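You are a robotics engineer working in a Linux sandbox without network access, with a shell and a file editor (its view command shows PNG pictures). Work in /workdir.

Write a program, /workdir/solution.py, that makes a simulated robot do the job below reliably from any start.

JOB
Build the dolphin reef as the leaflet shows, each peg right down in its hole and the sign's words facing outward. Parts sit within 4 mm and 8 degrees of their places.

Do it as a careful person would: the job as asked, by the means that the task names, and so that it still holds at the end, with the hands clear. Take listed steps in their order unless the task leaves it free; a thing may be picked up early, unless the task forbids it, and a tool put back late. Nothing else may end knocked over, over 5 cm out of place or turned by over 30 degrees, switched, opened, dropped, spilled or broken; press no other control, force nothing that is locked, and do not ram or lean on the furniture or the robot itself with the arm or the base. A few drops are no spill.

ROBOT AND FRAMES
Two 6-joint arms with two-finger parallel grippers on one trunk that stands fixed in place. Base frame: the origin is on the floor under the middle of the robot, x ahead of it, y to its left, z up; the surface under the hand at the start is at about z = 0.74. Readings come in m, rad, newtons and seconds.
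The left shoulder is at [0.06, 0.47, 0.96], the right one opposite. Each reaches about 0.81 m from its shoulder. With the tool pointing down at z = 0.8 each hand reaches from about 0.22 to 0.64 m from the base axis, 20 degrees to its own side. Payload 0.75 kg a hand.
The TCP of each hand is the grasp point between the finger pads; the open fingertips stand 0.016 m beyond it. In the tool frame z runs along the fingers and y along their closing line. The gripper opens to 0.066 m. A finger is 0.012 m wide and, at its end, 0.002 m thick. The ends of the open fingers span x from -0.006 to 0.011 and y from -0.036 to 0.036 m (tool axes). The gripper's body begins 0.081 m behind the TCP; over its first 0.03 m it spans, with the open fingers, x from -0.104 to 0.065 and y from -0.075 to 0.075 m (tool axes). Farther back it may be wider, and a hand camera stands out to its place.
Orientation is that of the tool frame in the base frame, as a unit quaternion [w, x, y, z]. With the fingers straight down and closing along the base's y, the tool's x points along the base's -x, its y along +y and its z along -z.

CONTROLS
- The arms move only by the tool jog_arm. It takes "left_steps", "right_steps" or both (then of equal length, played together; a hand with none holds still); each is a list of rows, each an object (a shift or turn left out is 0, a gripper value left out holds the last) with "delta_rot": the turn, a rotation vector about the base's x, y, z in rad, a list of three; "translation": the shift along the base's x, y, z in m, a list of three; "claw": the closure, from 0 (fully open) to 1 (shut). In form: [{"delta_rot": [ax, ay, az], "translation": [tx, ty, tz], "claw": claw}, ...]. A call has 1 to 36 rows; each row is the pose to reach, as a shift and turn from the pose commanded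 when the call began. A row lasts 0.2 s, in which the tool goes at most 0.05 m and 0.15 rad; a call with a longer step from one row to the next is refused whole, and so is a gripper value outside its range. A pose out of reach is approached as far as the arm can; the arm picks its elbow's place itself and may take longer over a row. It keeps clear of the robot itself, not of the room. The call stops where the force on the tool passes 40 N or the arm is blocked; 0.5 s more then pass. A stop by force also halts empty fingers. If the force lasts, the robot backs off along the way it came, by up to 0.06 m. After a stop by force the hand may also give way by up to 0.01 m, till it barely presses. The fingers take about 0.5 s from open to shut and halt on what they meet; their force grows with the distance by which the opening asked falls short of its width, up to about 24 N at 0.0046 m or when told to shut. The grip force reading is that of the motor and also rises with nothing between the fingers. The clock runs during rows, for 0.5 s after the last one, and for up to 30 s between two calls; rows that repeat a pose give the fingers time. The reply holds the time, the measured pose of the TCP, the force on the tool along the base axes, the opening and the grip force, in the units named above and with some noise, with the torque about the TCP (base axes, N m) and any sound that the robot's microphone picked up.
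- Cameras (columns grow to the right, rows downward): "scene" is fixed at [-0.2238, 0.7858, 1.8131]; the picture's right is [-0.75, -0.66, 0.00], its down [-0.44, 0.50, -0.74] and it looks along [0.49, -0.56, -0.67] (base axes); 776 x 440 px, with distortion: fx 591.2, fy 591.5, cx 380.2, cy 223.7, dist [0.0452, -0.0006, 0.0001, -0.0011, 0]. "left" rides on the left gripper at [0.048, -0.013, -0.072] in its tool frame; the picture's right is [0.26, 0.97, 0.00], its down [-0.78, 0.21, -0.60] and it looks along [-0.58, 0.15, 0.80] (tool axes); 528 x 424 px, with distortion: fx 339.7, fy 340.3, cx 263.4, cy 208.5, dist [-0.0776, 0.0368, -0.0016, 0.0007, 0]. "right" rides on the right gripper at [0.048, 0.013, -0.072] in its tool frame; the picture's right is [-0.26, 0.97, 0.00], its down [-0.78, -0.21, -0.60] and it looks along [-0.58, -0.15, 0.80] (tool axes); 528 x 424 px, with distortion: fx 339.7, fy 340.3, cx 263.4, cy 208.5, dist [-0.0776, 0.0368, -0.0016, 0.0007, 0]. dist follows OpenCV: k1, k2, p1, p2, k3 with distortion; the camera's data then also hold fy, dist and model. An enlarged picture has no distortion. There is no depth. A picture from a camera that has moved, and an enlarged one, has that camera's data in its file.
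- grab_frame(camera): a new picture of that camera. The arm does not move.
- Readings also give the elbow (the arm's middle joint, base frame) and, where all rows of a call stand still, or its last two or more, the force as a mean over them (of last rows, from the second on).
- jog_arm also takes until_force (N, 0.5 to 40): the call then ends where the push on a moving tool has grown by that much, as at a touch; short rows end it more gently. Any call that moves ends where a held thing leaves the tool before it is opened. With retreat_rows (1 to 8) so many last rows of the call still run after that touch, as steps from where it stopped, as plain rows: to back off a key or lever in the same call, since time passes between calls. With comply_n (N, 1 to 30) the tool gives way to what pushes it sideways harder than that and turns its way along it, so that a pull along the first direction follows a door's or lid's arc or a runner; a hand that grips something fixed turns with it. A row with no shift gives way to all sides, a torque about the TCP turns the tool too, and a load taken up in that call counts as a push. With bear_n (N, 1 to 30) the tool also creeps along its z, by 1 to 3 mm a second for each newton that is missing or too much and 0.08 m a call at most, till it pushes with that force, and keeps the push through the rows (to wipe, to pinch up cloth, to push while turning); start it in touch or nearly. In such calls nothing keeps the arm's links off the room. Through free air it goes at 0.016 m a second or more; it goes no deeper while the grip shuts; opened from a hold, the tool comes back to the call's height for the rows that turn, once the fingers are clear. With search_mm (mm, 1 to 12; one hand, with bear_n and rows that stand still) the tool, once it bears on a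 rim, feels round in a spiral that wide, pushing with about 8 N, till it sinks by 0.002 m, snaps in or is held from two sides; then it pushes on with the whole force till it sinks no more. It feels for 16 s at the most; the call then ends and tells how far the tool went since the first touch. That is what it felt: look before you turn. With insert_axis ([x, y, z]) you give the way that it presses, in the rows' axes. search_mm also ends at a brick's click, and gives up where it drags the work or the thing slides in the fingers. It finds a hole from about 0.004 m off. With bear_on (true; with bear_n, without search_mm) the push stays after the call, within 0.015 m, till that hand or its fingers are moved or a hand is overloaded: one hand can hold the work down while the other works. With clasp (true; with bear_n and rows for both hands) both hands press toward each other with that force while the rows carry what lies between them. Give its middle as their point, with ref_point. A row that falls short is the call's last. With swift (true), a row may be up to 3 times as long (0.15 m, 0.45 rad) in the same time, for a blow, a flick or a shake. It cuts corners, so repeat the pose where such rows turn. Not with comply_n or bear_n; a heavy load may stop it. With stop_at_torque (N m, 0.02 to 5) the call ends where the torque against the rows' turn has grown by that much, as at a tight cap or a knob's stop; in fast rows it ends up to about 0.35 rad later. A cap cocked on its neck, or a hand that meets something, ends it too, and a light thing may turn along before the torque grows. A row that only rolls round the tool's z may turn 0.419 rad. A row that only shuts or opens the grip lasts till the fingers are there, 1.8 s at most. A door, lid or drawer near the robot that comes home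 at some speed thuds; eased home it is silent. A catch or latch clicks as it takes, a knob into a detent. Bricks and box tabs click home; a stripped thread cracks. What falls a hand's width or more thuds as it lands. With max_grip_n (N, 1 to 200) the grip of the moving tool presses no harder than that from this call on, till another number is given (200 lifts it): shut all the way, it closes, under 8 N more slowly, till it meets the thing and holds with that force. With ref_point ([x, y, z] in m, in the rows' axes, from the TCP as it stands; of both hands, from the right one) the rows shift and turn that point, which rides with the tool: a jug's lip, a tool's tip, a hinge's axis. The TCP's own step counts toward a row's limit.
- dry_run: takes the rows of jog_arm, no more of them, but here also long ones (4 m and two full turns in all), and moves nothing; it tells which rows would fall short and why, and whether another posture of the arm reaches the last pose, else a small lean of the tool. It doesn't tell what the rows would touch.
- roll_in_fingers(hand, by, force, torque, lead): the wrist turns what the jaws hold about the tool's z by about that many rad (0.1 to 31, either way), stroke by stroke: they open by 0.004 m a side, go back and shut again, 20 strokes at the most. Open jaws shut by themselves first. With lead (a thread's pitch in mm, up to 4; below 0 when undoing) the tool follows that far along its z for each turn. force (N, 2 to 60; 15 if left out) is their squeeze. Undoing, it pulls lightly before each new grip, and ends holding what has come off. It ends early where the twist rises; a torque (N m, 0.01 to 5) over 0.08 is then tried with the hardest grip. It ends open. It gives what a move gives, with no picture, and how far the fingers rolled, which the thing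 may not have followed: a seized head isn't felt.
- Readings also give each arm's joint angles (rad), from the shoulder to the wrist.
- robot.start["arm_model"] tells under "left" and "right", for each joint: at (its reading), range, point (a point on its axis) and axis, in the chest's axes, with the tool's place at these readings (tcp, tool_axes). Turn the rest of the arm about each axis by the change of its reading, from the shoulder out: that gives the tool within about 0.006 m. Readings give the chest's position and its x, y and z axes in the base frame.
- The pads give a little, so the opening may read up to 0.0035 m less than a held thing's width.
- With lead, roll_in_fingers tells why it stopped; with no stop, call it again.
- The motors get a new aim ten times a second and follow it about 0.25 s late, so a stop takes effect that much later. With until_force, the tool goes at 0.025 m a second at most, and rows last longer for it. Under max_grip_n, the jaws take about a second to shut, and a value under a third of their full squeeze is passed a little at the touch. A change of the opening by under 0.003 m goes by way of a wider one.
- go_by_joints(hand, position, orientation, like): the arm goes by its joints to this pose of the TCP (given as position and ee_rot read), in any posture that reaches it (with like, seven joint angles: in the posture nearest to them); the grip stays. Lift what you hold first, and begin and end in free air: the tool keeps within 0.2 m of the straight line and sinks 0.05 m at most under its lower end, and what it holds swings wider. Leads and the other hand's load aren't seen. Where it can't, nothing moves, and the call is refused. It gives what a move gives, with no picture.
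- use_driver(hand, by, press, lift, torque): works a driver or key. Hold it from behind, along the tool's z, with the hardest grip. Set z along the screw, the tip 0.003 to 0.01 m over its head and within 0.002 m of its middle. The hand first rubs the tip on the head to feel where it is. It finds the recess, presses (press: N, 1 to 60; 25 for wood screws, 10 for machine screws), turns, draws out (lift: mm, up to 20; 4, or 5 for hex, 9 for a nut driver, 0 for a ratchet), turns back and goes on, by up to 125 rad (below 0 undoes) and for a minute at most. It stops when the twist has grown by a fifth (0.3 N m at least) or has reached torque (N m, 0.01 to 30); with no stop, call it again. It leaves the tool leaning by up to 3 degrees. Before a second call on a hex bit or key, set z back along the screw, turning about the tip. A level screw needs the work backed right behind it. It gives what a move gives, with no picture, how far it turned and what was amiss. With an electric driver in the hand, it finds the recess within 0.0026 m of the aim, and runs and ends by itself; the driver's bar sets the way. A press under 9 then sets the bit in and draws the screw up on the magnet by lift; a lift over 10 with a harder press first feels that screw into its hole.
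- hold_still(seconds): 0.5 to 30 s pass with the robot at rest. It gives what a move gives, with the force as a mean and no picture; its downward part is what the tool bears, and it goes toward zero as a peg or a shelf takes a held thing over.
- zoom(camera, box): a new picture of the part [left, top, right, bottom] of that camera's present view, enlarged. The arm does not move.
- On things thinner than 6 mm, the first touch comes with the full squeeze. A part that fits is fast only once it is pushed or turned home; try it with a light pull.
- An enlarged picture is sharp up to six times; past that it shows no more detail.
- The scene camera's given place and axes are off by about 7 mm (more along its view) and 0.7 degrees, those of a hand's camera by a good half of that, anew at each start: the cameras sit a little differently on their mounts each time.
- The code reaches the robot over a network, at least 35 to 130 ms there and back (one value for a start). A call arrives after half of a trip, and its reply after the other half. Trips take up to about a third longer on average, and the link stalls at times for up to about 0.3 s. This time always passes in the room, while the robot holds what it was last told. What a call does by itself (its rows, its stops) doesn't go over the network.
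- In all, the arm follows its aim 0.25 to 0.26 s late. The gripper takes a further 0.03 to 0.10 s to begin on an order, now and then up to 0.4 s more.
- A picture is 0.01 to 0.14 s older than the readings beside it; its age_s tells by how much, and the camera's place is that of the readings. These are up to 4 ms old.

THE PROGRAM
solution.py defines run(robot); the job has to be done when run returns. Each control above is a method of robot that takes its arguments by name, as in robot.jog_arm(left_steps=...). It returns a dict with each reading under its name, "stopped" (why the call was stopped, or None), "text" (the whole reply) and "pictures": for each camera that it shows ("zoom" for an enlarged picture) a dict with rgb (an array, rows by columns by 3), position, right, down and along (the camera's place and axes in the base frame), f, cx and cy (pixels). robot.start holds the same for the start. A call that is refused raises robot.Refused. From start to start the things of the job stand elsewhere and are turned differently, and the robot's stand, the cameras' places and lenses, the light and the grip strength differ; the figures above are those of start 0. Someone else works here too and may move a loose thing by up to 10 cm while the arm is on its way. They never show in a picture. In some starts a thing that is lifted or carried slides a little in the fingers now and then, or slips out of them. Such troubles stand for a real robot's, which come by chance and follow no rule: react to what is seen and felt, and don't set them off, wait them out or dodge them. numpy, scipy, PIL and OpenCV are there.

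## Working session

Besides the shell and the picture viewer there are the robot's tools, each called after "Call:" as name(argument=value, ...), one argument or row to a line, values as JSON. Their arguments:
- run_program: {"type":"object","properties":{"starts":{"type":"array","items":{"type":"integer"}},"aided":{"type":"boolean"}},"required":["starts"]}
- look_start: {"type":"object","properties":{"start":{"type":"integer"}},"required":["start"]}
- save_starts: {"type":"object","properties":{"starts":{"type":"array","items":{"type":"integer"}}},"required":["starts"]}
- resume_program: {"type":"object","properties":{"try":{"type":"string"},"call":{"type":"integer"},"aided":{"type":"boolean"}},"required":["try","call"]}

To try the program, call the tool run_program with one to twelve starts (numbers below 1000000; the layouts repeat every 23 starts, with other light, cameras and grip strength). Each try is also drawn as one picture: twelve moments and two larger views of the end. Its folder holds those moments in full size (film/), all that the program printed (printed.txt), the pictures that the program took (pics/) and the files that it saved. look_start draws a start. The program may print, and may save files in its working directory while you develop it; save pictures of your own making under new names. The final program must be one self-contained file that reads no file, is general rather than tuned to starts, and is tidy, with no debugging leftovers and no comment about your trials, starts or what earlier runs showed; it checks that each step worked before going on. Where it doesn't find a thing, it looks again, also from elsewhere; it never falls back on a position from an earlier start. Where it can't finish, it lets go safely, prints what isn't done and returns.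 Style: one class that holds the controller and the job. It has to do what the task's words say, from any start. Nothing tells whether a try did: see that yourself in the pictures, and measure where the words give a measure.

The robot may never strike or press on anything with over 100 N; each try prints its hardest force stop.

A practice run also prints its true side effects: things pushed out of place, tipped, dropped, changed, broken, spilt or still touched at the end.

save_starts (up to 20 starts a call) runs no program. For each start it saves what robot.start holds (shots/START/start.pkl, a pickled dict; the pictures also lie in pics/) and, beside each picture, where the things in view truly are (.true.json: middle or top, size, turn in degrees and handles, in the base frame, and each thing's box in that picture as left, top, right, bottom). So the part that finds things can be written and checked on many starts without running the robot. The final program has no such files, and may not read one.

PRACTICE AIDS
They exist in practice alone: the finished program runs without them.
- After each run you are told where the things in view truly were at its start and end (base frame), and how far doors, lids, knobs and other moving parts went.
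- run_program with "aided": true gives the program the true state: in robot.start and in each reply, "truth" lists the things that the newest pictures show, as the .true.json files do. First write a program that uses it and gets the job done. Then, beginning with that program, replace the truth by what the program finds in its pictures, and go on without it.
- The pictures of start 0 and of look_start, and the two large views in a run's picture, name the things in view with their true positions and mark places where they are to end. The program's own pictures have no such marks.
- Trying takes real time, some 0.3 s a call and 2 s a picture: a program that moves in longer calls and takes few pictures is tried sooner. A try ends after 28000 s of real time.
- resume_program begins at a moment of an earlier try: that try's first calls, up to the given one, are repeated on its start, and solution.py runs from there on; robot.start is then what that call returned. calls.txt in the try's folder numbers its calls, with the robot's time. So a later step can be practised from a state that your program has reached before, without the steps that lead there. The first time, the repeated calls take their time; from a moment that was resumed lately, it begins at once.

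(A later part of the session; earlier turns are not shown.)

```bash
cd /workdir && cat src/a_geom.py src/b_kit.py
```

```text
import functools
import itertools
from types import SimpleNamespace

import cv2
import numpy as np
from scipy.linalg import block_diag
from scipy.ndimage import map_coordinates
from scipy.sparse.csgraph import dijkstra
from scipy.spatial import ConvexHull
from scipy.spatial.transform import Rotation

MM, DEG = 0.001, np.pi / 180
UP = np.array([0.0, 0.0, 1.0])


# ---------------------------------------------------------------- poses

def turn(axis, angle):
    """Rotation matrices about the axis 0, 1 or 2; the angle may be an array."""
    i, j = (axis + 1) % 3, (axis + 2) % 3
    R = np.zeros(np.shape(angle) + (3, 3))
    R[..., axis, axis] = 1
    R[..., i, i] = R[..., j, j] = np.cos(angle)
    R[..., j, i], R[..., i, j] = np.sin(angle), -np.sin(angle)
    return R


rx, ry, rz = (functools.partial(turn, axis) for axis in range(3))


def rot(vector):
    return cv2.Rodrigues(np.array(vector, float))[0]


def rotvec(R):
    return Rotation.from_matrix(R).as_rotvec()


def norm(v):
    return np.sqrt(np.square(v).sum(-1))


def unit(v):
    v = np.asarray(v, float)
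    return v / (norm(v)[..., None] + 1e-12)


def pose(R, p=(0, 0, 0)):
    T = np.zeros(np.broadcast_shapes(np.shape(R)[:-2], np.shape(p)[:-1]) + (4, 4))
    T[..., :3, :3], T[..., :3, 3], T[..., 3, 3] = R, p, 1
    return T


def shift(x, y, z):
    return pose(np.eye(3), np.stack(np.broadcast_arrays(x, y, z), -1))


def inv(T):
    R = np.swapaxes(T[..., :3, :3], -1, -2)
    return pose(R, -(R @ T[..., :3, 3:])[..., 0])


def apply(T, points):
    """Points carried by a pose; a stack of poses gives a stack of point sets."""
    if T.ndim == 2:
        return np.asarray(points) @ T[:3, :3].T + T[:3, 3]
    return np.asarray(points) @ np.swapaxes(T[..., :3, :3], -1, -2) + T[..., None, :3, 3]


def from_twist(twist):
    """The pose of a twist (shift, rotation vector)."""
    return pose(rot(twist[3:]), twist[:3])


def to_twist(T):
    return np.concatenate([T[:3, 3], rotvec(T[:3, :3])])


def adjoint(T):
    """Carries a small twist from the frame T into T's parent frame."""
    (x, y, z), R = T[:3, 3], T[:3, :3]
    A = np.zeros((6, 6))
    A[:3, :3] = A[3:, 3:] = R
    A[:3, 3:] = np.array([[0, -z, y], [z, 0, -x], [-y, x, 0]]) @ R
    return A


def pose_steps(start, goal, stride, swing):
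    """Evenly spaced poses after the start up to the goal, at most so far and so much turned apart."""
    way, spin = (goal - start)[:3, 3], rotvec(goal[:3, :3] @ start[:3, :3].T)
    count = int(max(norm(way) / stride, norm(spin) / swing)) + 1
    return [pose(rot(s * spin) @ start[:3, :3], start[:3, 3] + s * way) for s in np.arange(1, count + 1) / count]


def ease(count):
    """Shares of a way for so many rows, with a soft start and end."""
    shares = np.arange(1, count + 1) / count
    return shares ** 2 * (3 - 2 * shares)


# ---------------------------------------------------------------- solids

def make_solid(pieces, marks=()):
    """A body of convex pieces (points in mm, paint) and surface marks (polygon, facing, paint)."""
    verts, planes, spans, edges = [], [], [], []
    for points, paint in pieces:
        points, first = np.asarray(points, float) * MM, len(verts)
        hull = ConvexHull(points)
        for a, (face, beside) in enumerate(zip(hull.simplices, hull.neighbors)):
            for k, b in enumerate(beside):
                na, nb = hull.equations[a, :3], hull.equations[b, :3]
                if a < b and na @ nb < 1 - 1e-9:
                    edges.append((first + face[k - 1], first + face[k - 2], na, nb, na + nb, paint, False))
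        planes.append(np.unique(hull.equations.round(7), axis=0))
        spans.append(slice(first, first + len(points)))
        verts.extend(points)
    for polygon, facing, paint in marks:
        polygon, first = np.asarray(polygon, float) * MM, len(verts)
        for a in range(len(polygon)):
            b = (a + 1) % len(polygon)
            out = np.cross(polygon[b] - polygon[a], facing)
            out *= np.sign(out @ (polygon[a] - polygon.mean(0)))
            if norm(out) > 3 * MM:
                edges.append((first + a, first + b, facing, facing, out, paint, True))
        verts.extend(polygon)
    verts = np.array(verts)
    centres = np.array([(verts[s].min(0) + verts[s].max(0)) / 2 for s in spans])
    centre = (verts.min(0) + verts.max(0)) / 2
    start, end, face_a, face_b, outward, paint, is_mark = map(np.array, zip(*edges))
    return SimpleNamespace(
        verts=verts, planes=planes, spans=spans, centres=centres, centre=centre,
        radii=np.array([norm(verts[s] - c).max() for s, c in zip(spans, centres)]),
        radius=norm(verts - centre).max(), start=start, end=end, face_a=face_a, face_b=face_b,
        outward=outward, paint=paint, is_mark=is_mark, coat=pieces[0][1])


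def ray_depths(solid, eye, rays, grow=0.0):
    """How far each unit ray from the eye runs till it enters the solid (inf where it misses)."""
    depth = np.full(len(rays), np.inf)
    offsets = solid.centres - eye
    along = rays @ offsets.T
    reach = solid.radii + 2 * max(grow, 0)
    near = (np.square(offsets).sum(1) - along ** 2 < reach ** 2) & (along > -reach)
    for k in np.flatnonzero(near.any(0)):
        rows, planes = np.flatnonzero(near[:, k]), solid.planes[k]
        slope = rays[rows] @ planes[:, :3].T + 1e-13
        t = (grow - planes[:, 3] - planes[:, :3] @ eye) / slope
        enter = np.where(slope < 0, t, 0).max(1)
        leave = np.where(slope > 0, t, np.inf).min(1)
        depth[rows] = np.minimum(depth[rows], np.where(enter < leave, enter, np.inf))
    return depth


def outline(solid, eye, spacing):
    """Points of the silhouette and the marks as seen from the eye: place, outward normal, edge."""
    a, b = solid.verts[solid.start], solid.verts[solid.end]
    sight = unit(eye - a)
    front_a, front_b = (solid.face_a * sight).sum(1), (solid.face_b * sight).sum(1)
    facing = front_a > np.where(solid.paint == "stripe", 0.4, 0.2)
    edges = np.flatnonzero(np.where(solid.is_mark, facing, front_a * front_b < 0) & (solid.paint != ""))
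    lengths = norm(np.cross(b[edges] - a[edges], sight[edges])) * np.where(solid.paint[edges] == "hole", 2.5, 1)
    ends = np.cumsum(lengths)
    stops = np.arange(spacing / 2, lengths.sum(), spacing)
    k = np.minimum(np.searchsorted(ends, stops), len(edges) - 1)
    edge, share = edges[k], 1 - (ends[k] - stops) / lengths[k]
    points = a[edge] + share[:, None] * (b[edge] - a[edge])
    normals = unit(np.cross(b[edge] - a[edge], points - eye))
    normals *= np.sign((normals * solid.outward[edge]).sum(1))[:, None]
    depth = ray_depths(solid, eye, unit(points + 0.25 * MM * normals - eye))
    keep = depth - norm(points - eye) > np.where(solid.is_mark[edge], -2.5 * MM, 12 * MM)
    return points[keep], normals[keep], edge[keep]


def block(x, y, z, bevel=0.0):
    """Corner points of a box between the given limits, its edges bevelled."""
    limits = np.array([x, y, z], float)
    signs = np.array(list(itertools.product((-1, 1), repeat=3)))
    centre, half = limits.mean(1), np.ptp(limits, axis=1) / 2
    if not bevel:
        return centre + signs * half
    return np.vstack([centre + signs * (half - bevel * (1 - axis)) for axis in np.eye(3)])


def rectangle(x, y, z, length, width):
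    return [(x + i * length / 2, y + j * width / 2, z) for i, j in ((-1, -1), (1, -1), (1, 1), (-1, 1))]


def slab(points, inward, half, bevel):
    """Points (x, z) of a plate's outline, drawn out to both of its bevelled faces."""
    rings = [(points, half - bevel), (points + bevel * inward, half)]
    return np.array([[(x, side * y, z) for x, z in ring] for ring, y in rings for side in (-1, 1)])


def peg(length, width):
    return block((-length / 2, length / 2), (-width / 2, width / 2), (-13, 2), 0.8)


def loft(sections, chord, corners=14):
    """Pieces of a tapering body through sections (x, y, z, half chord, half thickness)."""
    sections = np.asarray(sections, float)
    angles = np.arange(corners) * 2 * np.pi / corners
    rings = []
    for (*centre, a, b), tangent in zip(sections, np.gradient(sections[:, :3], axis=0)):
        across = unit(np.cross(tangent, chord))
        rings.append(centre + a * np.outer(np.cos(angles), unit(chord)) + b * np.outer(np.sin(angles), across))
    return [np.vstack(pair) for pair in zip(rings, rings[1:])]


def both_sides(pieces):
    return pieces + [p * (1, -1, 1) for p in pieces]


def wave_shape(height, back, front, stripe, bevel, socket):
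    """A wave between its back and front outlines, with two stripes and a socket on top."""
    sides = []
    for line, turn in ((np.array(back, float), 1), (np.array(front, float), -1)):
        tangent = unit(np.gradient(line, axis=0))
        inward = turn * np.column_stack([tangent[:, 1], -tangent[:, 0]])
        inward[0] = (turn * 0.3, 0)
        sides.append(slab(line, inward, 9, bevel))
    rings = np.concatenate(sides).transpose(1, 0, 2)
    pieces = [(np.vstack(pair), "blue") for pair in zip(rings, rings[1:])] + [(peg(20, 10), "peg")]
    marks = [(rectangle(socket[0], 0, height, socket[1], socket[1]), UP, "hole")]
    line = np.array(stripe, float).reshape(2, -1, 2)
    for a, b in zip(line[:, :-1].reshape(-1, 2), line[:, 1:].reshape(-1, 2)):
        along = unit(b - a)
        wide, a, b = 0.6 * np.array([along[1], -along[0]]), a + 2 * along, b - 2 * along
        for side in (-1, 1):
            corners = [(x, side * 9.1, z) for x, z in (a - wide, a + wide, b + wide, b - wide)]
            marks.append((corners, np.array([0.0, side, 0.0]), "stripe"))
    return pieces, marks


def plant_shape(paint, foot, bevel, branches):
    """A flat plant: a foot and mirrored branches through points (x, z, radius)."""
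    circle = np.array([(np.cos(a), np.sin(a)) for a in np.arange(12) * np.pi / 6])
    pieces = [block((-foot[0], foot[0]), (-6, 6), (0, foot[1]), bevel)]
    for branch in branches:
        discs = [slab((x, z) + r * circle, -circle, 6, bevel).reshape(-1, 3) for x, z, r in branch]
        limbs = [np.vstack(pair) for pair in zip(discs, discs[1:])]
        pieces += limbs + [p * (-1, 1, 1) for p in limbs if branch[-1][0] > 2]
    return [(p, paint) for p in pieces] + [(peg(20, 10), "peg")], []


def dolphin_shape(scale, offset, collar, body, fin, flipper, fluke, chords):
    pieces = loft(body, (0, 1, 0), 20) + loft(fin, (1, 0, 0), 10)
    pieces += both_sides(loft(flipper, (1, *chords[0]), 10) + loft(fluke, (1, *chords[1]), 10))
    pieces = [scale * p + (offset[0], 0, offset[1]) for p in pieces]
    pieces.append(block((-collar[0], collar[0]), (-collar[1], collar[1]), (0, 12), 0.6))
    return [(p, "dolphin") for p in pieces] + [(peg(8, 8), "peg")], []


def turtle_shape(collar, shell, head, flipper, leg, chords):
    pieces = loft(shell, (0, 1, 0), 20) + loft(head, (0, 1, 0), 12)
    pieces += both_sides(loft(flipper, (1, *chords[0]), 10) + loft(leg, (1, *chords[1]), 10))
    pieces.append(block((-collar[0], collar[0]), (-collar[1], collar[1]), (0, 10), 0.6))
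    return [(p, "turtle") for p in pieces] + [(peg(8, 8), "peg")], []


def sign_shape(bevel):
    return [(block((-38, 38), (-4, 4), (0, 26), bevel), "sign"), (peg(40, 6), "peg")], []


def base_shape(rim, bevel, play, holes):
    rim = np.array(rim, float)
    tangent = unit(np.roll(rim, -1, 0) - np.roll(rim, 1, 0))
    inner = rim + bevel * np.column_stack([-tangent[:, 1], tangent[:, 0]])
    levels = ((inner, 0), (rim, -bevel), (rim, bevel - 42), (inner, -42))
    points = [(x, y, z) for ring, z in levels for x, y in ring]
    return [(points, "base")], [(rectangle(x, y, 0, a + play, b + play), UP, "hole") for x, y, a, b in holes]


def board_shape(holes, posts=()):
    pieces = [(block((-100, 100), (-115, 115), (-20, 0), 0.5), "board")]
    pieces += [(block((x - 10, x + 10), (y - 9, y + 9), (-1, 28), 0.5), "") for x, y in posts]
    return pieces, [(rectangle(x, y, 0, a + 1, b + 1), UP, "hole") for x, y, a, b in holes]


def finger_shape(side):
    """A finger in the tool's axes, with the inner face of its tip at y = 0."""
    def rings(*levels):
        return [(x, side * y, z) for z, xs, ys in levels for x in xs for y in ys]
    middle, root = (-28, (-16.4, 18.4), (4.4, 20.9)), (-44, (-22.3, 23), (6, 28))
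    return [(rings((16, (-0.5, 9.45), (0, 1.7)), middle), "black"), (rings(middle, root), ""),
            (rings(root, (-47, (-24, 28), (6, 29)), (-58, (-28, 31), (7, 29)), (-81, (-22, 27), (7, 29))), "")], []


def distance_field(solid):
    """The distance to a solid on a grid around it."""
    cell = max(2.5 * MM, solid.radius / 36)
    low, high = solid.verts.min(0) - 6 * cell, solid.verts.max(0) + 7 * cell
    grid = np.stack(np.meshgrid(*(np.arange(a, b, cell) for a, b in zip(low, high)), indexing="ij"))
    points, values = grid.reshape(3, -1).astype(np.float32), np.inf
    compass = unit([way for way in itertools.product((-1, 0, 1), repeat=3) if any(way)])
    for span, planes in zip(solid.spans, solid.planes):
        ways = np.float32(np.vstack([compass, planes[:, :3]]))
        values = np.minimum(values, (ways @ points - np.float32(ways @ solid.verts[span].T).max(1)[:, None]).max(0))
    return SimpleNamespace(low=low, cell=cell, values=values.reshape(grid.shape[1:]))


def distances(field, points):
    cells = (points.reshape(-1, 3) - field.low) / field.cell
    inside = np.clip(cells, 0, np.array(field.values.shape) - 1)
    near, beyond = map_coordinates(field.values, inside.T, order=1), norm(cells - inside) * field.cell
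    far = np.sqrt(near ** 2 + beyond ** 2 + 12 * field.cell * beyond)
    return np.where(beyond > 0, far, near).reshape(points.shape[:-1])


def spread_points(points, count):
    """So many of the points, as far from each other as may be."""
    chosen, gaps = [], norm(points - points.mean(0))
    for _ in range(count):
        chosen.append(points[gaps.argmax()])
        gaps = np.minimum(gaps, norm(points - chosen[-1]))
    return np.array(chosen)


def rest_turns(solid, field):
    """The orientations in which a solid can rest on a level surface."""
    mass, hull, turns = field.low + field.cell * np.argwhere(field.values < 0).mean(0), ConvexHull(solid.verts), []
    for face in np.argsort(-hull.equations @ np.r_[mass, 1]):
        down = hull.equations[face, :3]
        shares = np.linalg.lstsq((solid.verts[hull.simplices[face]] - mass).T, down, rcond=None)[0]
        if shares.min() >= 0 and all(-R[2] @ down < np.cos(15 * DEG) for R in turns):
            turns.append(Rotation.align_vectors([-UP], [down])[0].as_matrix())
    return turns


def resting(solid, R, spot):
    """The pose in which a solid, turned so, has its middle over a spot and its lowest point level with it."""
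    return pose(R, spot - np.r_[R[:2] @ solid.centre, (solid.verts @ R[2]).min()])


# ---------------------------------------------------------------- the kit, in mm
# A part's frame lies where its peg meets its body: x along the part, y through it, z up.

# The leaflet, in its order: what each part stands on, where, and the size of its peg.
LEAFLET = {
    "seaweed": ("base", (-132.9, -7.6, 0), (20, 10)),
    "pink coral": ("base", (115.3, -11.3, 0), (20, 10)),
    "orange coral": ("base", (-15, 62.6, 0), (20, 10)),
    "short wave": ("base", (27.2, -11.4, 0), (20, 10)),
    "medium wave": ("base", (-77.9, 28.5, 0), (20, 10)),
    "tall wave": ("base", (65.1, 55.7, 0), (20, 10)),
    "sign": ("base", (37.4, -69.4, 0), (40, 6)),
    "turtle": ("base", (-64.7, -49.5, 0), (8, 8)),
    "small dolphin": ("short wave", (0.3, 0, 58), (8, 8)),
    "medium dolphin": ("medium wave", (0.2, 0, 92), (8, 8)),
    "large dolphin": ("tall wave", (0.6, 0, 125), (8, 8)),
}
DOLPHIN = dict(
    collar=(6.1, 6),
    body=[(-55.1, 0, -8.2, 2.4, 0.4), (-43.3, 0, -0.8, 3.6, 4), (-37.1, 0, 3.4, 4.9, 5.6), (-25.7, 0, 10.4, 8.2, 9),
          (-16.4, 0, 14.3, 9.9, 10.6), (-5, 0, 18, 11.2, 12.6), (3.9, 0, 20.6, 12, 13), (12, 0, 23.2, 11.5, 12.1),
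          (22.1, 0, 24.4, 10.3, 11.4), (28.6, 0, 25.4, 8.7, 9.7), (30.5, 0, 25.2, 7.7, 8.6),
          (37.9, 0, 24.9, 3.8, 3.1), (45.6, 0, 26.1, 1.5, 1.6)],
    fin=[(-4.7, 0, 29, 11.4, 2.9), (-12.7, 0, 36.3, 6.1, 1.9), (-18.5, 0, 38.8, 3.6, 1.5),
         (-22.2, 0, 39.7, 1.7, 1.2)],
    flipper=[(15.3, 7.9, 16.1, 6, 3.3), (10.5, 16.5, 10.6, 4.3, 1.9), (4, 23.9, 4.8, 0.5, 0.9)],
    fluke=[(-48.8, -0.5, -5.2, 6.2, 2.6), (-52.9, 8.3, -7.7, 4.4, 2.2), (-56.7, 13.8, -9.5, 2.4, 1.7),
           (-61.1, 18.5, -11.3, 0.6, 0.7)], chords=[(0.21, 0.36), (0.32, 0.39)])
SHAPES = {
    "seaweed": plant_shape(
        paint="green", foot=(13.9, 6.5), bevel=1,
        branches=[[(0, 4.3, 3.5), (0, 66, 3.5)], [(-0.3, 5.6, 3.4), (10, 19.6, 3.4), (9, 33.5, 3.5),
                  (15, 49.8, 3.6)]]),
    "pink coral": plant_shape(
        paint="pink", foot=(14, 6.9), bevel=0.3,
        branches=[[(-0.1, 5, 3.9), (0, 37, 4)], [(2.2, 8.9, 4), (12, 34, 4)], [(4.2, 8.8, 3.8), (14.3, 16.4, 4.1),
                  (21.1, 25.1, 3.9)]]),
    "orange coral": plant_shape(
        paint="orange", foot=(14, 6.7), bevel=0.5,
        branches=[[(-0.1, 5, 3.8), (0, 48, 3.8)], [(0.3, 9.3, 2.4), (13.7, 20.9, 4.3), (24.8, 25.5, 2.9),
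                  (27.1, 35.9, 3.8)], [(13, 19.8, 3.8), (16, 42, 3.8)]]),
    "short wave": wave_shape(
        height=58,
        back=[(-28.1, 0), (-22.3, 6.1), (-17.5, 14.6), (-15, 23.8), (-14.3, 32), (-14.9, 45.9), (-13.4, 51.1),
              (-7.8, 57.8), (7.7, 57.7), (16.7, 56.7), (23.6, 54.1), (26.7, 50.6), (29.7, 42.7), (28.8, 38.1)],
        front=[(24.2, 0), (16.3, 4.4), (10.8, 12.6), (9.4, 22.6), (11, 31.4), (13.5, 35.9), (15.6, 37.9), (17.6, 39),
               (18.6, 38.9), (19.5, 38.9), (21.3, 37.7), (22.4, 35.3), (24.4, 34), (26.2, 34.7)],
        stripe=[(-18.9, 2.6), (-9.8, 14.2), (-4.7, 42.7), (9.5, 50.9), (-11.8, 2.6), (-2.9, 13.9), (1.8, 38.8),
                (16.5, 46.8)], bevel=1.3, socket=(0.27, 8.4)),
    "medium wave": wave_shape(
        height=92,
        back=[(-28, 0), (-21.6, 10.7), (-17.2, 24), (-14.5, 41.9), (-14.3, 58.4), (-15, 76), (-13, 85.3),
              (-7.7, 91.8), (9.2, 91.7), (17.8, 90.4), (23.5, 88.1), (27.8, 82.8), (29.8, 74.7), (27.7, 69.8)],
        front=[(24.5, 0), (15.7, 10.6), (11.4, 23.2), (9.6, 41), (10.6, 59.4), (12.9, 68.4), (15.3, 71.7),
               (17.3, 72.7), (17.8, 72.8), (19.8, 72.8), (22, 70.7), (21.9, 70), (23.6, 68.2), (25.3, 68.2)],
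        stripe=[(-19, 2.2), (-9.5, 23.2), (-4.4, 76.9), (9.4, 85), (-11.9, 2.2), (-2.6, 22.8), (2.5, 73.2),
                (16.4, 80.9)], bevel=1.3, socket=(0.24, 8.38)),
    "tall wave": wave_shape(
        height=125,
        back=[(-27.8, 0), (-21, 15.7), (-17.1, 32), (-14.7, 51.5), (-14, 74.7), (-14.7, 96.9), (-14.2, 112.1),
              (-12.1, 119.5), (-7.3, 124.9), (9.3, 124.8), (20.1, 123.2), (25.6, 119.6), (27.6, 116.3), (30, 110.3),
              (29, 104.7)],
        front=[(24.7, 0), (16.4, 15.4), (11.9, 33.6), (10, 56.1), (10.1, 77.7), (11.9, 97.4), (14.2, 103.1),
               (15.6, 104.3), (16.7, 105.3), (19.5, 105.8), (20.8, 105.3), (22.4, 103.2), (23.7, 101.4), (25, 101),
               (26.6, 101.6)],
        stripe=[(-18.7, 1.9), (-9.1, 32.1), (-4.2, 109.9), (9.5, 117.9), (-11.6, 1.9), (-2.2, 31.6), (2.8, 106.3),
                (16.5, 113.8)], bevel=1.3, socket=(0.57, 8.45)),
    "sign": sign_shape(bevel=1.2),
    "turtle": turtle_shape(
        collar=(6, 6.1),
        shell=[(-25.8, 0, 11.5, 2.3, 1.9), (-23.1, 0, 12.6, 6.7, 3.6), (-18.3, 0, 13.5, 11.9, 5.8),
               (-8.7, 0, 14.7, 16.6, 8.6), (-1.8, 0, 14.9, 17.9, 9.8), (5.8, 0, 14.8, 16.9, 9.2),
               (14.7, 0, 14.4, 13.8, 6.5), (18.8, 0, 14.6, 7.4, 4.8), (20.3, 0, 15, 5.1, 3.9)],
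        head=[(18.6, 0, 14.2, 5.1, 4.5), (23.4, 0, 14, 4.3, 3.7), (29.7, 0, 15.9, 5.2, 4.4), (33.1, 0, 16.4, 3.5, 3),
              (34.3, 0, 16.3, 1.7, 1.8)],
        flipper=[(14.6, 10.4, 11.5, 4.7, 3.3), (16.7, 20, 10.2, 4.2, 2.6), (16.1, 25.5, 9.2, 4.1, 2.2),
                 (12.4, 29.5, 8.3, 2.8, 1.7), (5.2, 34, 7, 0.5, 0.8)],
        leg=[(-17.3, 10.3, 10.7, 5.2, 2.9), (-23.4, 15.7, 8.8, 5, 2), (-30.4, 16.8, 7, 1.1, 1)],
        chords=[(0.04, 0.01), (0.26, 0.09)]),
    "small dolphin": dolphin_shape(0.772, (0.1, 1.7), **DOLPHIN),
    "medium dolphin": dolphin_shape(1, (0, 0), **DOLPHIN),
    "large dolphin": dolphin_shape(1.257, (-0.1, -1.9), **DOLPHIN),
    "base": base_shape(
        rim=[(168.7, 21.8), (161.4, 48), (142.7, 70.3), (112, 86.5), (74.5, 95.1), (33.1, 98.4), (-38.7, 99.4),
             (-80.4, 96.2), (-118.6, 86.6), (-147.8, 69.1), (-162.8, 46.4), (-167.8, 23), (-167.4, -20.1),
             (-162.6, -45.3), (-148.2, -68.7), (-119.5, -87.2), (-81.6, -97.5), (-37.8, -101), (29.3, -98.1),
             (72.6, -92.6), (108.6, -82.1), (137.6, -65.2), (155.7, -43.7), (165.7, -17.3)], bevel=2.4, play=0.32,
        holes=[(*at[:2], *size) for on, at, size in LEAFLET.values() if on == "base"]),
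    "coral board": board_shape([(x, y, 20, 10) for x in (-50, 50) for y in (-85, 0, 85)]),
    "dolphin board": board_shape([(-58, -85, 40, 6), (58, -85, 8, 8)], posts=[(0, 90), (-52, 5), (76, 5)]),
}
```

```bash
cd /workdir && cat src/c_vision.py src/d_arms.py
```

```text
# ---------------------------------------------------------------- pictures

# Paints in log chroma (red/green, green/blue): hue in degrees, spread across it, least and most saturation.
PAINTS = {
    "blue": (213, 0.16, 0.30, 2.5), "green": (134, 0.17, 0.28, 2.0), "pink": (-17, 0.17, 0.28, 1.2),
    "orange": (46, 0.11, 0.62, 2.0), "dolphin": (50, 0.10, 0.45, 1.3), "turtle": (54, 0.11, 0.25, 1.2),
    "base": (41, 0.10, 0.18, 1.0), "board": (61, 0.07, 0.18, 0.7), "peg": (57, 0.10, 0.25, 1.0),
    "sign": (72, 0.06, 0.06, 0.27), "black": (0, 0.14, -0.12, 0.12), "sheen": (38, 0.10, 0.12, 0.6),
}


def table_white(rgb):
    """The colour cast of a picture, from its bright and pale parts."""
    pixels = cv2.blur(rgb, (5, 5))[::4, ::4].reshape(-1, 3) + 1.0
    top = pixels.max(1)
    pale = pixels[(pixels.min(1) > 0.64 * top) & (top >= np.median(top)) & (top < 252)]
    return np.median(pale / pale.mean(1)[:, None], 0) if len(pale) > 50 else np.ones(3)


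def make_view(camera, picture, white):
    image = (picture["rgb"] / white).astype(np.float32)
    return SimpleNamespace(camera=camera, image=image, f=picture["f"], blurred={},
                           centre=np.array([picture["cx"], picture["cy"]]) - 0.38,
                           size=np.array(image.shape[1::-1]))


def project(view, points):
    """Pixels of points given in the camera's frame."""
    return view.centre + view.f * points[..., :2] / np.maximum(points[..., 2:], 1e-3)


def blurred(view, step):
    if step not in view.blurred:
        view.blurred[step] = cv2.GaussianBlur(view.image, (0, 0), 0.25 + 0.45 * step)
    return view.blurred[step]


def likeness(colours, paint):
    """How well colours fit a paint, from 0 to 1."""
    hue, spread, least, most = PAINTS[paint]
    logs = np.log(colours + 6)
    a, b = logs[..., 0] - logs[..., 1], logs[..., 1] - logs[..., 2]
    c, s = np.float32(np.cos(hue * DEG)), np.float32(np.sin(hue * DEG))
    along, across = a * c + b * s, b * c - a * s
    top = np.maximum(np.maximum(colours[..., 0], colours[..., 1]), colours[..., 2])
    beyond = np.maximum(0, np.maximum(least * top / (top + 12) - along, along - most))
    fit = np.exp(-0.5 * (np.square(across / spread) + np.square(beyond / 0.07)))
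    return fit / (1 + (top / 95) ** 6) if paint == "black" else fit


def edge_likeness(inside, outside, paint):
    """How well the colours on both sides of an edge fit the border of that paint; varnish looks pale there."""
    if paint in ("hole", "stripe"):
        contrast = np.log((outside.sum(-1) + 30) / (inside.sum(-1) + 30))
        if paint == "hole":
            return np.clip(0.05 + 2.2 * contrast, 0.03, 1)
        return np.clip(-4 * contrast, 0, 1) * (0.2 + 0.8 * likeness(outside, "blue"))
    fit = likeness(inside, paint)
    if paint in ("dolphin", "turtle"):
        fit = np.maximum(fit, 0.8 * likeness(inside, "sheen"))
    return (0.04 + 0.96 * fit) * (1 - 0.55 * likeness(outside, paint))


def find_edges(view, pixels, normals, paints, step, count=9):
    """Edges along each pixel's normal, up to count steps away: their offsets and strengths."""
    stops = np.arange(-count - 3, count + 4) * step
    tangents = normals[:, ::-1] * (1, -1)
    line = pixels[:, None] + stops[:, None] * normals[:, None]
    lines = np.concatenate([line + k * step * tangents[:, None] for k in (-1.5, 0, 1.5)]).astype(np.float32)
    colours = cv2.remap(blurred(view, step), lines, None, cv2.INTER_LINEAR, borderMode=cv2.BORDER_REPLICATE)
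    left, middle, right = colours.reshape(3, len(pixels), -1, 3)
    profile = (left + middle + right) / 3
    rise = profile[:, 2:] - profile[:, :-2]
    slope = norm(2 * rise - rise.mean(-1, keepdims=True))
    before, here, after = slope[:, 1:-3], slope[:, 2:-2], slope[:, 3:-1]
    offsets = stops[3:-3] + step * np.clip(0.5 * (after - before) / (2 * here - before - after + 1e-6), -1, 1)
    floor = 7 + 0.07 * profile[:, 3:-3].mean(-1)
    strength = here ** 2 / (here ** 2 + floor ** 2 + 3 * np.square(right - left)[:, 3:-3].sum(-1))
    strength *= (here >= before) & (here > after)
    for paint in set(paints):
        rows, k = paints == paint, 1 if paint == "stripe" else 2
        strength[rows] *= edge_likeness(profile[rows, 3 - k:-3 - k], profile[rows, 3 + k:k - 3], paint)
    return offsets, strength


def edge_maps(view, paint, step):
    """For 12 outward directions, how much each place of the shrunk picture looks like the paint's border."""
    if (paint, step) not in view.blurred:
        image = cv2.resize(blurred(view, step), None, fx=1 / step, fy=1 / step, interpolation=cv2.INTER_LINEAR)
        size, maps = image.shape[1::-1], []
        moved = [cv2.warpAffine(image, np.array([[1, 0, -1.2 * np.cos(a)], [0, 1, -1.2 * np.sin(a)]]), size,
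                                borderMode=cv2.BORDER_REPLICATE) for a in np.arange(12) * np.pi / 6]
        change = [np.square(moved[k] - moved[k - 6]) @ np.ones(3, np.float32) for k in range(6)]
        floor = np.square(8 + 0.1 * image[..., 1])
        for k in range(12):
            strength = change[k % 6] / (change[k % 6] + floor + 2 * change[(k + 3) % 6])
            strength = cv2.dilate(strength * edge_likeness(moved[k - 6], moved[k], paint), np.ones((3, 3)))
            maps.append(cv2.GaussianBlur(strength, (0, 0), 1.0))
        view.blurred[paint, step] = np.array(maps)
    return view.blurred[paint, step]


def shift_scores(view, pixels, normals, paints, step, count):
    """Mean border likeness of an outline for every shift of up to count steps each way."""
    scores = np.zeros((2 * count + 1, 2 * count + 1), np.float32)
    cells = np.round((pixels + 0.5) / step - 0.5).astype(int) - count
    turns = np.round(np.arctan2(normals[:, 1], normals[:, 0]) * 6 / np.pi).astype(int) % 12
    for (u, v), turn, paint in zip(cells.tolist(), turns.tolist(), paints.tolist()):
        patch = edge_maps(view, paint, step)[turn, max(v, 0):max(v + len(scores), 0), max(u, 0):max(u + len(scores), 0)]
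        top, left = max(-v, 0), max(-u, 0)
        scores[top:top + patch.shape[0], left:left + patch.shape[1]] += patch - 0.15
    return 0.15 + scores / max(len(pixels), 1)


def pixel_gradients(view, T, points, normals):
    """Pixels and pixel normals of outline points, and how a twist of the body moves them along the normals."""
    seen, out = apply(T, points), normals @ T[:3, :3].T
    flat = norm(out[:, :2])[:, None]
    gain = view.f / np.maximum(seen[:, 2:], 1e-3) / flat
    return project(view, seen), out[:, :2] / flat, gain * np.hstack([normals, np.cross(points, normals)])


def match_edges(offsets, strength, expected, width):
    """The likeliest edge near each expected offset: how far off it lies and how sure it is."""
    weights = strength * np.exp(-0.5 * np.square((offsets - expected[:, None]) / width))
    sharp = weights ** 2
    return (sharp * offsets).sum(1) / (sharp.sum(1) + 1e-12) - expected, weights.max(1)


def camera_pose(picture):
    u, _, v = np.linalg.svd(np.column_stack([picture["right"], picture["down"], picture["along"]]))
    return pose(u @ v, picture["position"])


def in_sight(screens, eye, points, skip=None):
    """Which points can be seen from the eye past the solids and balls."""
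    solids, centres, radii = screens
    rays, lengths = unit(points - eye), norm(points - eye)
    along = rays @ (centres - eye).T
    hidden = (np.square(centres - eye).sum(1) - along ** 2 < radii ** 2) & (along > 0) & (along < lengths[:, None])
    clear = ~hidden.any(1)
    for name, (solid, T) in solids.items():
        if name != skip and np.any(norm(np.cross(rays[clear], apply(T, solid.centre) - eye)) < solid.radius):
            grow = -0.6 * MM if solid.radius > 0.12 else 0.6 * MM
            clear[clear] = ray_depths(solid, apply(inv(T), eye), rays[clear] @ T[:3, :3], grow) > lengths[clear]
    return clear


def rough_matches(traces, cov, random):
    """Changes of the states that bring outlines near their edges in one view, and the step to go on with."""
    view, pixels = traces[0].view, np.vstack([t.pixels for t in traces])
    J = np.vstack([t.gradients @ t.lift for t in traces])
    doubt = np.sqrt(((J @ cov) * J).sum(1).mean())
    if doubt < 4:
        return [np.zeros(len(cov))], 1 if doubt < 1 else 2 if doubt < 2.5 else 3
    values, vectors = np.linalg.eigh(cov)
    changes = random.normal(size=(80, len(cov))) * np.sqrt(np.abs(values)) @ vectors.T
    changes *= np.linspace(0, 1.5, len(changes))[:, None] ** 0.5
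    step = int(np.clip(norm(pixels.std(0)) / 22, 2, 4))
    count = int(min(4 * doubt / step + 2, 50))
    offsets = np.stack(np.meshgrid(*[np.arange(-count, count + 1) * step] * 2), -1)
    paints, found = np.concatenate([t.paints for t in traces]), []
    for change in changes:
        moved = [pixel_gradients(view, t.pose @ from_twist(t.lift @ change), t.points, t.normals) for t in traces]
        places, directions = np.vstack([m[0] for m in moved]), np.vstack([m[1] for m in moved])
        back = (pixels - places).mean(0)
        if any(norm(places + back - other[3]).mean() < 0.6 * step for other in found):
            continue
        scores = shift_scores(view, places + back, directions, paints, step, count)
        scores -= 0.005 * np.square(offsets / doubt).sum(-1)
        best = back + offsets.reshape(-1, 2)[scores.argmax()]
        found.append((scores.max(), change, directions @ best, places + back))
    found.sort(key=lambda match: -match[0])
    gain = np.linalg.solve(50 * np.eye(len(cov)) + cov @ J.T @ J, cov @ J.T)
    return [np.zeros(len(cov))] + [change + gain @ miss for _, change, miss, _ in found[:3]], step


def edge_update(traces, cov, change, step):
    """One round of the Kalman update: the new change of the states, their covariance, and each point's sureness."""
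    lift = np.vstack([t.lift for t in traces])
    spread = lift @ cov @ lift.T + np.diag(np.tile(np.repeat([0.08 * MM, 0.05 * DEG], 3) ** 2, len(traces)))
    edges = [find_edges(t.view, t.pixels, t.directions, t.paints, step) for t in traces]
    anchor = twists = (lift @ change).reshape(-1, 6)
    for width in (4, 3, 2.5, 2, 1.5, 1.5):
        blocks, pulls, sureness = [], [], []
        for trace, (offsets, strength), twist, start in zip(traces, edges, twists, anchor):
            miss, sure = match_edges(offsets, strength, trace.gradients @ (twist - start), width * step)
            rough = np.where(trace.paints == "base", 0.5, 0.12) * MM / trace.pixel_size
            weights = sure ** 2 / (4 * (0.25 * step ** 2 + rough ** 2))
            blocks.append(trace.gradients.T @ (trace.gradients * weights[:, None]))
            pulls.append(trace.gradients.T @ (weights * miss) + blocks[-1] @ twist)
            sureness.append(sure)
        information = block_diag(*blocks)
        blend = np.linalg.inv(np.eye(len(spread)) + information @ spread)
        pull = blend @ np.concatenate(pulls)
        twists = (spread @ pull).reshape(-1, 6)
    shrink = cov @ lift.T @ blend @ information @ lift @ cov
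    return cov @ lift.T @ pull, cov - (shrink + shrink.T) / 2, sureness


# ---------------------------------------------------------------- the arms

HANDS = ("left", "right")
OTHER = {"left": "right", "right": "left"}
SIDE = {"left": -1.0, "right": 1.0}
SHOULDERS = {hand: np.array([0.06, -0.47 * SIDE[hand], 0.96]) for hand in HANDS}
UPPER_ARM, FOREARM, HAND_LENGTH, CRANK = 0.30585, 0.3, 0.1997, 0.196
JOINTS_LOW = np.array([-1.2, -0.9, 0.42, -2.9, 0.2, -2.98])
JOINTS_HIGH = np.array([1.7, 1.2, 2.7, 2.9, 2.12, 2.98])
REST = {"left": np.array([0.0, -0.3, 1.7, 0, 1.5, 0]), "right": np.array([0.25, -0.3, 1.7, 0, 1.5, 0])}
WIDE_OPEN = 66 * MM
FINGERTIP = np.array([4.5, 0, 15]) * MM


def read_pose(reply, hand):
    return pose(Rotation.from_quat(np.roll(reply[f"{hand}_ee_rot"], -1)).as_matrix(), reply[f"{hand}_position"])


def arm_links(hand, q):
    """The places of shoulder, elbow and wrist, the joints' axes and the tool's pose at joint angles q."""
    s, q = SIDE[hand], np.moveaxis(q, -1, 0)
    waist = rz(s * q[0])
    forearm = waist @ ry(q[1] + q[2]) @ rz(s * q[3])
    tool = forearm @ ry(q[4]) @ rz(s * q[5])
    elbow = SHOULDERS[hand] + UPPER_ARM * (waist @ ry(q[1] + CRANK))[..., 2]
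    wrist = elbow + FOREARM * forearm[..., 2]
    axes = [s * waist[..., 2], waist[..., 1], waist[..., 1], s * forearm[..., 2], forearm[..., 1], s * tool[..., 2]]
    places = np.broadcast_arrays(SHOULDERS[hand], SHOULDERS[hand], elbow, wrist, wrist, wrist)
    return np.stack(places, -2), np.stack(axes, -2), pose(tool, wrist + HAND_LENGTH * tool[..., 2])


def tool_pose(hand, q):
    return arm_links(hand, q)[2]


def joint_twists(hand, q):
    """How each joint moves the tool, as twists in the tool's frame."""
    places, axes, T = arm_links(hand, q)
    return adjoint(inv(T)) @ np.hstack([np.cross(places, axes), axes]).T


def read_joints(reply, hand):
    """The joint angles, made finer than their encoders' steps by the reading of the tool's pose."""
    q = np.delete(reply[f"{hand}_joint angles"], 2)
    J, miss = joint_twists(hand, q), to_twist(inv(tool_pose(hand, q)) @ read_pose(reply, hand))
    return q + J.T @ np.linalg.solve(J @ J.T + np.diag(np.repeat([0.2, 3.5], 3) ** 2), miss)


def solve_arm(hand, T):
    """The joint angles for tool poses, elbow up; not a number where a pose is too far."""
    s, wrist = SIDE[hand], T[..., :3, 3] - HAND_LENGTH * T[..., :3, 2] - SHOULDERS[hand]
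    cosine = (np.square(wrist).sum(-1) - UPPER_ARM ** 2 - FOREARM ** 2) / (2 * UPPER_ARM * FOREARM)
    bend = np.arccos(np.where(np.abs(cosine) <= 1, cosine, np.nan))
    bearing = np.arctan2(wrist[..., 1], wrist[..., 0])
    lean = np.arctan2(norm(wrist[..., :2]), wrist[..., 2])
    lean = lean - np.arctan2(FOREARM * np.sin(bend), UPPER_ARM + FOREARM * cosine)
    M = np.swapaxes(rz(bearing) @ ry(lean + bend), -1, -2) @ T[..., :3, :3]
    return np.stack([s * bearing, lean - CRANK, bend + CRANK, s * np.arctan2(M[..., 1, 2], M[..., 0, 2]),
                     np.arccos(np.clip(M[..., 2, 2], -1, 1)), s * np.arctan2(M[..., 2, 1], -M[..., 2, 0])], -1)


def joint_room(q):
    """How far joint angles are from their nearest limit; below 0 where they cannot be taken."""
    return np.nan_to_num(np.minimum(q - JOINTS_LOW, JOINTS_HIGH - q).min(-1), nan=-1)


def posture_cost(q):
    """Grows near the joints' limits, with a stretched elbow and with a straight or twisted wrist."""
    near = np.exp(-np.maximum(0, np.minimum(q - JOINTS_LOW, JOINTS_HIGH - q)) / (0.1, 0.06, 0.2, 0.2, 0.15, 0.12))
    return np.where(joint_room(q) > 0, 3 * near.sum(-1) + 0.15 * q[..., 3] ** 2, np.inf)


def joint_loads(hand, q):
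    """The torques of the arm's own weight."""
    places, axes, T = arm_links(hand, q)
    shoulder, elbow, wrist = (places[..., k, :] for k in (0, 2, 3))
    loads = np.zeros(np.shape(q))
    for newtons, centre, joints in ((7.8, 0.3 * shoulder + 0.7 * elbow, 2), (7.4, 0.4 * elbow + 0.6 * wrist, 3),
                                    (7.4, wrist + 0.09 * T[..., :3, 2], 6)):
        loads[..., :joints] += (np.cross(centre[..., None, :] - places, -newtons * UP) * axes).sum(-1)[..., :joints]
    return loads


def friction_lead(hand, q, way):
    """How far the command must lie beyond q for the joints to get there from that way (-1 to 1)."""
    loads = joint_loads(hand, q)
    friction = (3, 9.5, 6.5, 2, 3, 3) + np.abs(loads) * (0, 1.45, 0, 0, 0, 0)
    return (way * friction - (0, 3.3, 6.5, 0, 0, 0) - loads * (0, 2.9, 0, 15, 9, 0)) / 1000


@functools.lru_cache(None)
def hand_balls(hand):
    """Balls (x, y, z, radius) that cover the shut gripper, and which way each goes as it opens."""
    balls = []
    for z in (15, 12, 7, 0, -9, -20, -33, -50, -68):
        back = min(16 - z, 66)
        radius = min(0.9 + 0.17 * back, 12)
        for x in np.linspace(radius - 0.5 - 0.37 * back, 9.5 + 0.2 * back + 7 * (z < -45) - radius, 3):
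            balls += [(x, side * (0.1 * back + radius), z, radius, side) for side in (-1, 1)]
    balls += [(x, y, -97, 22, 0) for x in (-4, 13) for y in (-60, -30, 0, 30, 60)]
    balls += [(0, -22, -142, 36, 0), (0, 22, -142, 36, 0), (0, 0, -190, 42, 0), (-50, 0, -138, 32, 0),
              (-86, -8, -116, 29, 0), (-86, 8, -116, 29, 0), (56, 15 * SIDE[hand], -82, 15, 0)]
    balls = np.array(balls)
    return balls[:, :3] * MM, balls[:, 3] * MM, np.outer(balls[:, 4], (0, 0.5, 0))


def gripper_balls(hand, T, opening):
    centres, radii, parting = hand_balls(hand)
    return apply(T, centres + np.asarray(opening)[..., None, None] * parting), radii


def arm_balls(hand, q):
    places = arm_links(hand, q)[0]
    shoulder, elbow, wrist = (places[..., k:k + 1, :] for k in (0, 2, 3))
    knee = shoulder + 0.3 * (rz(SIDE[hand] * q[..., 0]) @ ry(q[..., 1]))[..., None, :, 2]
    shares = np.linspace(0, 1, 7)[:, None]
    centres = np.concatenate([shoulder + shares[1:] * (knee - shoulder), elbow + shares[:-1] * (wrist - elbow)], -2)
    return centres, np.full(12, 0.05)


def ball_gaps(centres, radii, others, other_radii):
    """The least gap between sets of balls and one other set."""
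    squares = np.square(centres).sum(-1)[..., None] + np.square(others).sum(-1) - 2 * centres @ others.T
    return (np.sqrt(np.abs(squares)) - radii[:, None] - other_radii).min((-1, -2))


# ---------------------------------------------------------------- grips

# The tool's pose in the part's frame before the fingers shut and after, the part's width there, and the opening.
GRIP = np.dtype([("pose", float, (4, 4)), ("hold", float, (4, 4)), ("width", float), ("opening", float),
                 ("cost", float)])


def pinches(part):
    """Where the fingertips may pinch a part, in mm: the middle, the span between them, the cost of holding it so."""
    def flat(thickness, faces, rims):
        return ([((x, 0, z), (0, thickness, 0), cost) for x, z, cost in faces]
                + [(((a + x) / 2, 0, (b + z) / 2), (x - a, 0, z - b), cost) for a, b, x, z, cost in rims])

    if part.endswith("wave"):
        top = {"short": 58, "medium": 92, "tall": 125}[part.split()[0]]
        return flat(18, [(-1, z, z / 35) for z in np.linspace(13, top - 10, top // 18)] + [(18, top - 10, top / 20)],
                    [(-15, z, 10, z, 0.8 + z / 35) for z in {58: (22,), 92: (36, 54), 125: (45, 62, 80)}[top]]
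                    + [(-15, top - 16, 30, top - 16, 1 + top / 35), (-13, top - 6, 28.5, top - 20, 2 + top / 35)])
    if part.endswith("dolphin"):
        scale, rise = {"small": (0.772, 1.7), "medium": (1, 0), "large": (1.257, -1.9)}[part.split()[0]]
        spots = ((2, 20, 24, 0.3), (14, 23.4, 22.5, 0.2), (-12, 15.7, 21, 0.3), (24, 24.7, 21, 0.1), (-25, 11, 17, 0.5))
        return [((scale * x, 0, scale * z + rise), ry(-slope) @ rx(roll) @ (0, scale * width, 0), abs(x) / 8)
                for x, z, width, slope in spots for roll in (np.arange(-2, 4) * np.pi / 6 if abs(x) > 20 else (0,))]
    if part == "turtle":
        return ([((-1.5, 0, 14.5 - 6 * abs(roll)), rz(slew) @ rx(roll) @ (0, 36 - 12 * roll ** 2, 0),
                  20 * roll ** 2 + 2 * abs(slew)) for roll in (0, -0.25, 0.25, -0.5, 0.5) for slew in (0, -0.4, 0.4)]
                + [((28, 0, 15.5), rx(roll) @ (0, 10, 0), 12) for roll in np.arange(-1, 3) * np.pi / 4])
    if part == "sign":
        return flat(8, [(x, 14, abs(x) / 8) for x in (0, -14, 14, -28, 28)], [(x, 0, x, 26, 9) for x in (-31, 31)])
    faces, rims = {
        "seaweed": ([(0, 11), (0, 20), (0, 34), (0, 48), (0, 60)], [(-13, 26, 13, 26), (-18, 52, 12.5, 36)]),
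        "pink coral": ([(0, 11), (0, 20), (0, 32), (18, 21)], [(-25, 25, 25, 25), (-15.3, 36.2, 17.7, 14.1)]),
        "orange coral": ([(0, 11), (0, 20), (0, 32), (0, 44), (25, 30)],
                         [(-30.5, 34, 30.5, 34), (-19.5, 43.4, 27.5, 24.4), (-2.8, 50.5, 27, 23.6)])}[part]
    faces, rims = {*faces, *((-x, z) for x, z in faces)}, {*rims, *((-x, z, -a, b) for a, b, x, z in rims)}
    return flat(12, [(x, z, z / 25 + abs(x) / 10) for x, z in sorted(faces)],
                [(a, b, x, z, 2.5 + abs(z - b) / 25) for a, b, x, z in sorted(rims)])


def grip_openings(field, grips):
    """How wide the fingers open to come in past the part's own shape; 0 where they cannot."""
    openings, way_in = np.zeros(len(grips)), grips.pose @ shift(0, 0, -np.arange(0, 60, 6)[:, None] * MM)
    for spare in (5, 12, 20):
        opening = np.minimum(grips.width + spare * MM, WIDE_OPEN)
        centres, radii = gripper_balls("right", way_in, opening)
        openings = np.where((distances(field, centres) - radii).min((0, 2)) > (0.5 + spare / 8) * MM, opening, openings)
    return openings


def make_grips(part, field):
    """The tool's poses in the part's frame at which the gripper can come in and shut on it."""
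    grips, deeper = [], 4 * MM if part in ROUND_PARTS else 0
    length, width = LEAFLET[part][2]
    for middle, span, cost in pinches(part) + [((0, 0, -7), (length, 0, 0), 6), ((0, 0, -7), (0, width, 0), 5)]:
        down = unit(np.cross(span, np.cross(span, (0.001, 0, 1))))
        facing = np.column_stack([np.cross(unit(span), down), unit(span), down])
        for angle, flip in itertools.product(np.arange(0, 360, 5 if part == "turtle" else 10) * DEG, (0, np.pi)):
            T = pose(facing @ ry(angle) @ rz(flip), np.array(middle) * MM) @ shift(*deeper * UP - FINGERTIP)
            grips.append((T, T, norm(span) * MM, 0, cost))
    grips = np.rec.array(grips, GRIP)
    grips.opening = grip_openings(field, grips)
    grips.cost += 0.1 * (20 - (grips.opening - grips.width) / MM)
    centres, radii = gripper_balls("right", grips.pose, grips.width)
    slack = np.where(radii < 3 * MM, 2.5 * MM, 1.2 * MM)
    return grips[(grips.opening > 0) & np.all(distances(field, centres) > radii - slack, 1)]


def askew(grips, field, slew):
    """The same grips come at from one side, so that the part turns a little as the fingers shut."""
    grips, pivots = grips.copy(), pose(np.eye(3), apply(grips.pose, FINGERTIP[None])[:, 0])
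    grips.pose = pivots @ pose(rz(slew)) @ inv(pivots) @ grips.pose
    grips.width += 20 * MM * abs(slew)
    grips.opening = grip_openings(field, grips)
    grips.width -= 20 * MM * abs(slew)
    return grips


def tightness(gaps, least):
    """The cost of passing things with such gaps."""
    return np.where(gaps > least, 3 * np.exp(np.minimum(least - gaps, 0) / (4 * MM)), np.inf)


# ---------------------------------------------------------------- the bench

TABLE = 0.74
PEG_LENGTH = 13 * MM
ROUND_PARTS = ("turtle", "small dolphin", "medium dolphin", "large dolphin")
PLANTS = ("seaweed", "pink coral", "orange coral")
FIXTURES = ("base", "coral board", "dolphin board")
FINGERS = {f"{hand} finger {side:+}": (hand, side) for hand in HANDS for side in (-1, 1)}
NODES = ["scene", *HANDS, *(f"{hand} {what}" for hand in HANDS for what in ("arm", "camera")), *FINGERS, *SHAPES]
SLOTS = {name: slice(6 * k, 6 * k + 6) for k, name in enumerate(NODES)}
BEND_SLOTS = {hand: slice(6 * len(NODES) + 12 * k, 6 * len(NODES) + 12 * k + 12) for k, hand in enumerate(HANDS)}
STATES = 6 * len(NODES) + 24

# Where the parts are set up to dry, in their boards' frames.
DRYING = {
    "orange coral": ("coral board", (-50, -85, 0)), "pink coral": ("coral board", (50, -85, 0)),
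    "sign": ("dolphin board", (-58, -85, 0)), "large dolphin": ("dolphin board", (0, 90, 28)),
    "medium dolphin": ("dolphin board", (-52, 5, 28)), "small dolphin": ("dolphin board", (76, 5, 28)),
}
# Room that the arms keep out of, in the base's frame; the robot's stand is in the robot's.
KEEP_OUT = {
    "leaflet": [(x, y, z) for x in (-250, 170) for y, z in ((138, -42), (230, 223), (240, 223), (335, -42))],
    "parcel": block((290, 450), (225, 355), (-42, 50)),
    "other kit": block((-950, -560), (-160, 130), (-42, 20)),
    "side wall": block((625, 900), (-900, 600), (-100, 1200)),
    "stand": block((-300, 200), (-700, 700), (600, 835)),
}
OPAQUE = ("leaflet", "parcel", "stand")
STANDOFF = 0.065
HANDOVER_COST = 5
POOR_FIT, GOOD_FIT, SURE_FIT = 0.18, 0.43, 0.55
LOOKOUTS = [("right", -0.42, 2), ("right", -0.12, 10), ("left", 0.26, 0), ("left", 0.43, -3),
            ("right", -0.28, 0), ("left", 0.11, -22), ("right", -0.5, -3)]
PEG_TIP = shift(0, 0, -PEG_LENGTH)


def hole_of(table, part):
    """What a part stands on, and its pose there, by the leaflet or as it is set up to dry."""
    on, at = table[part][:2]
    return on, shift(*np.array(at) * MM)
```

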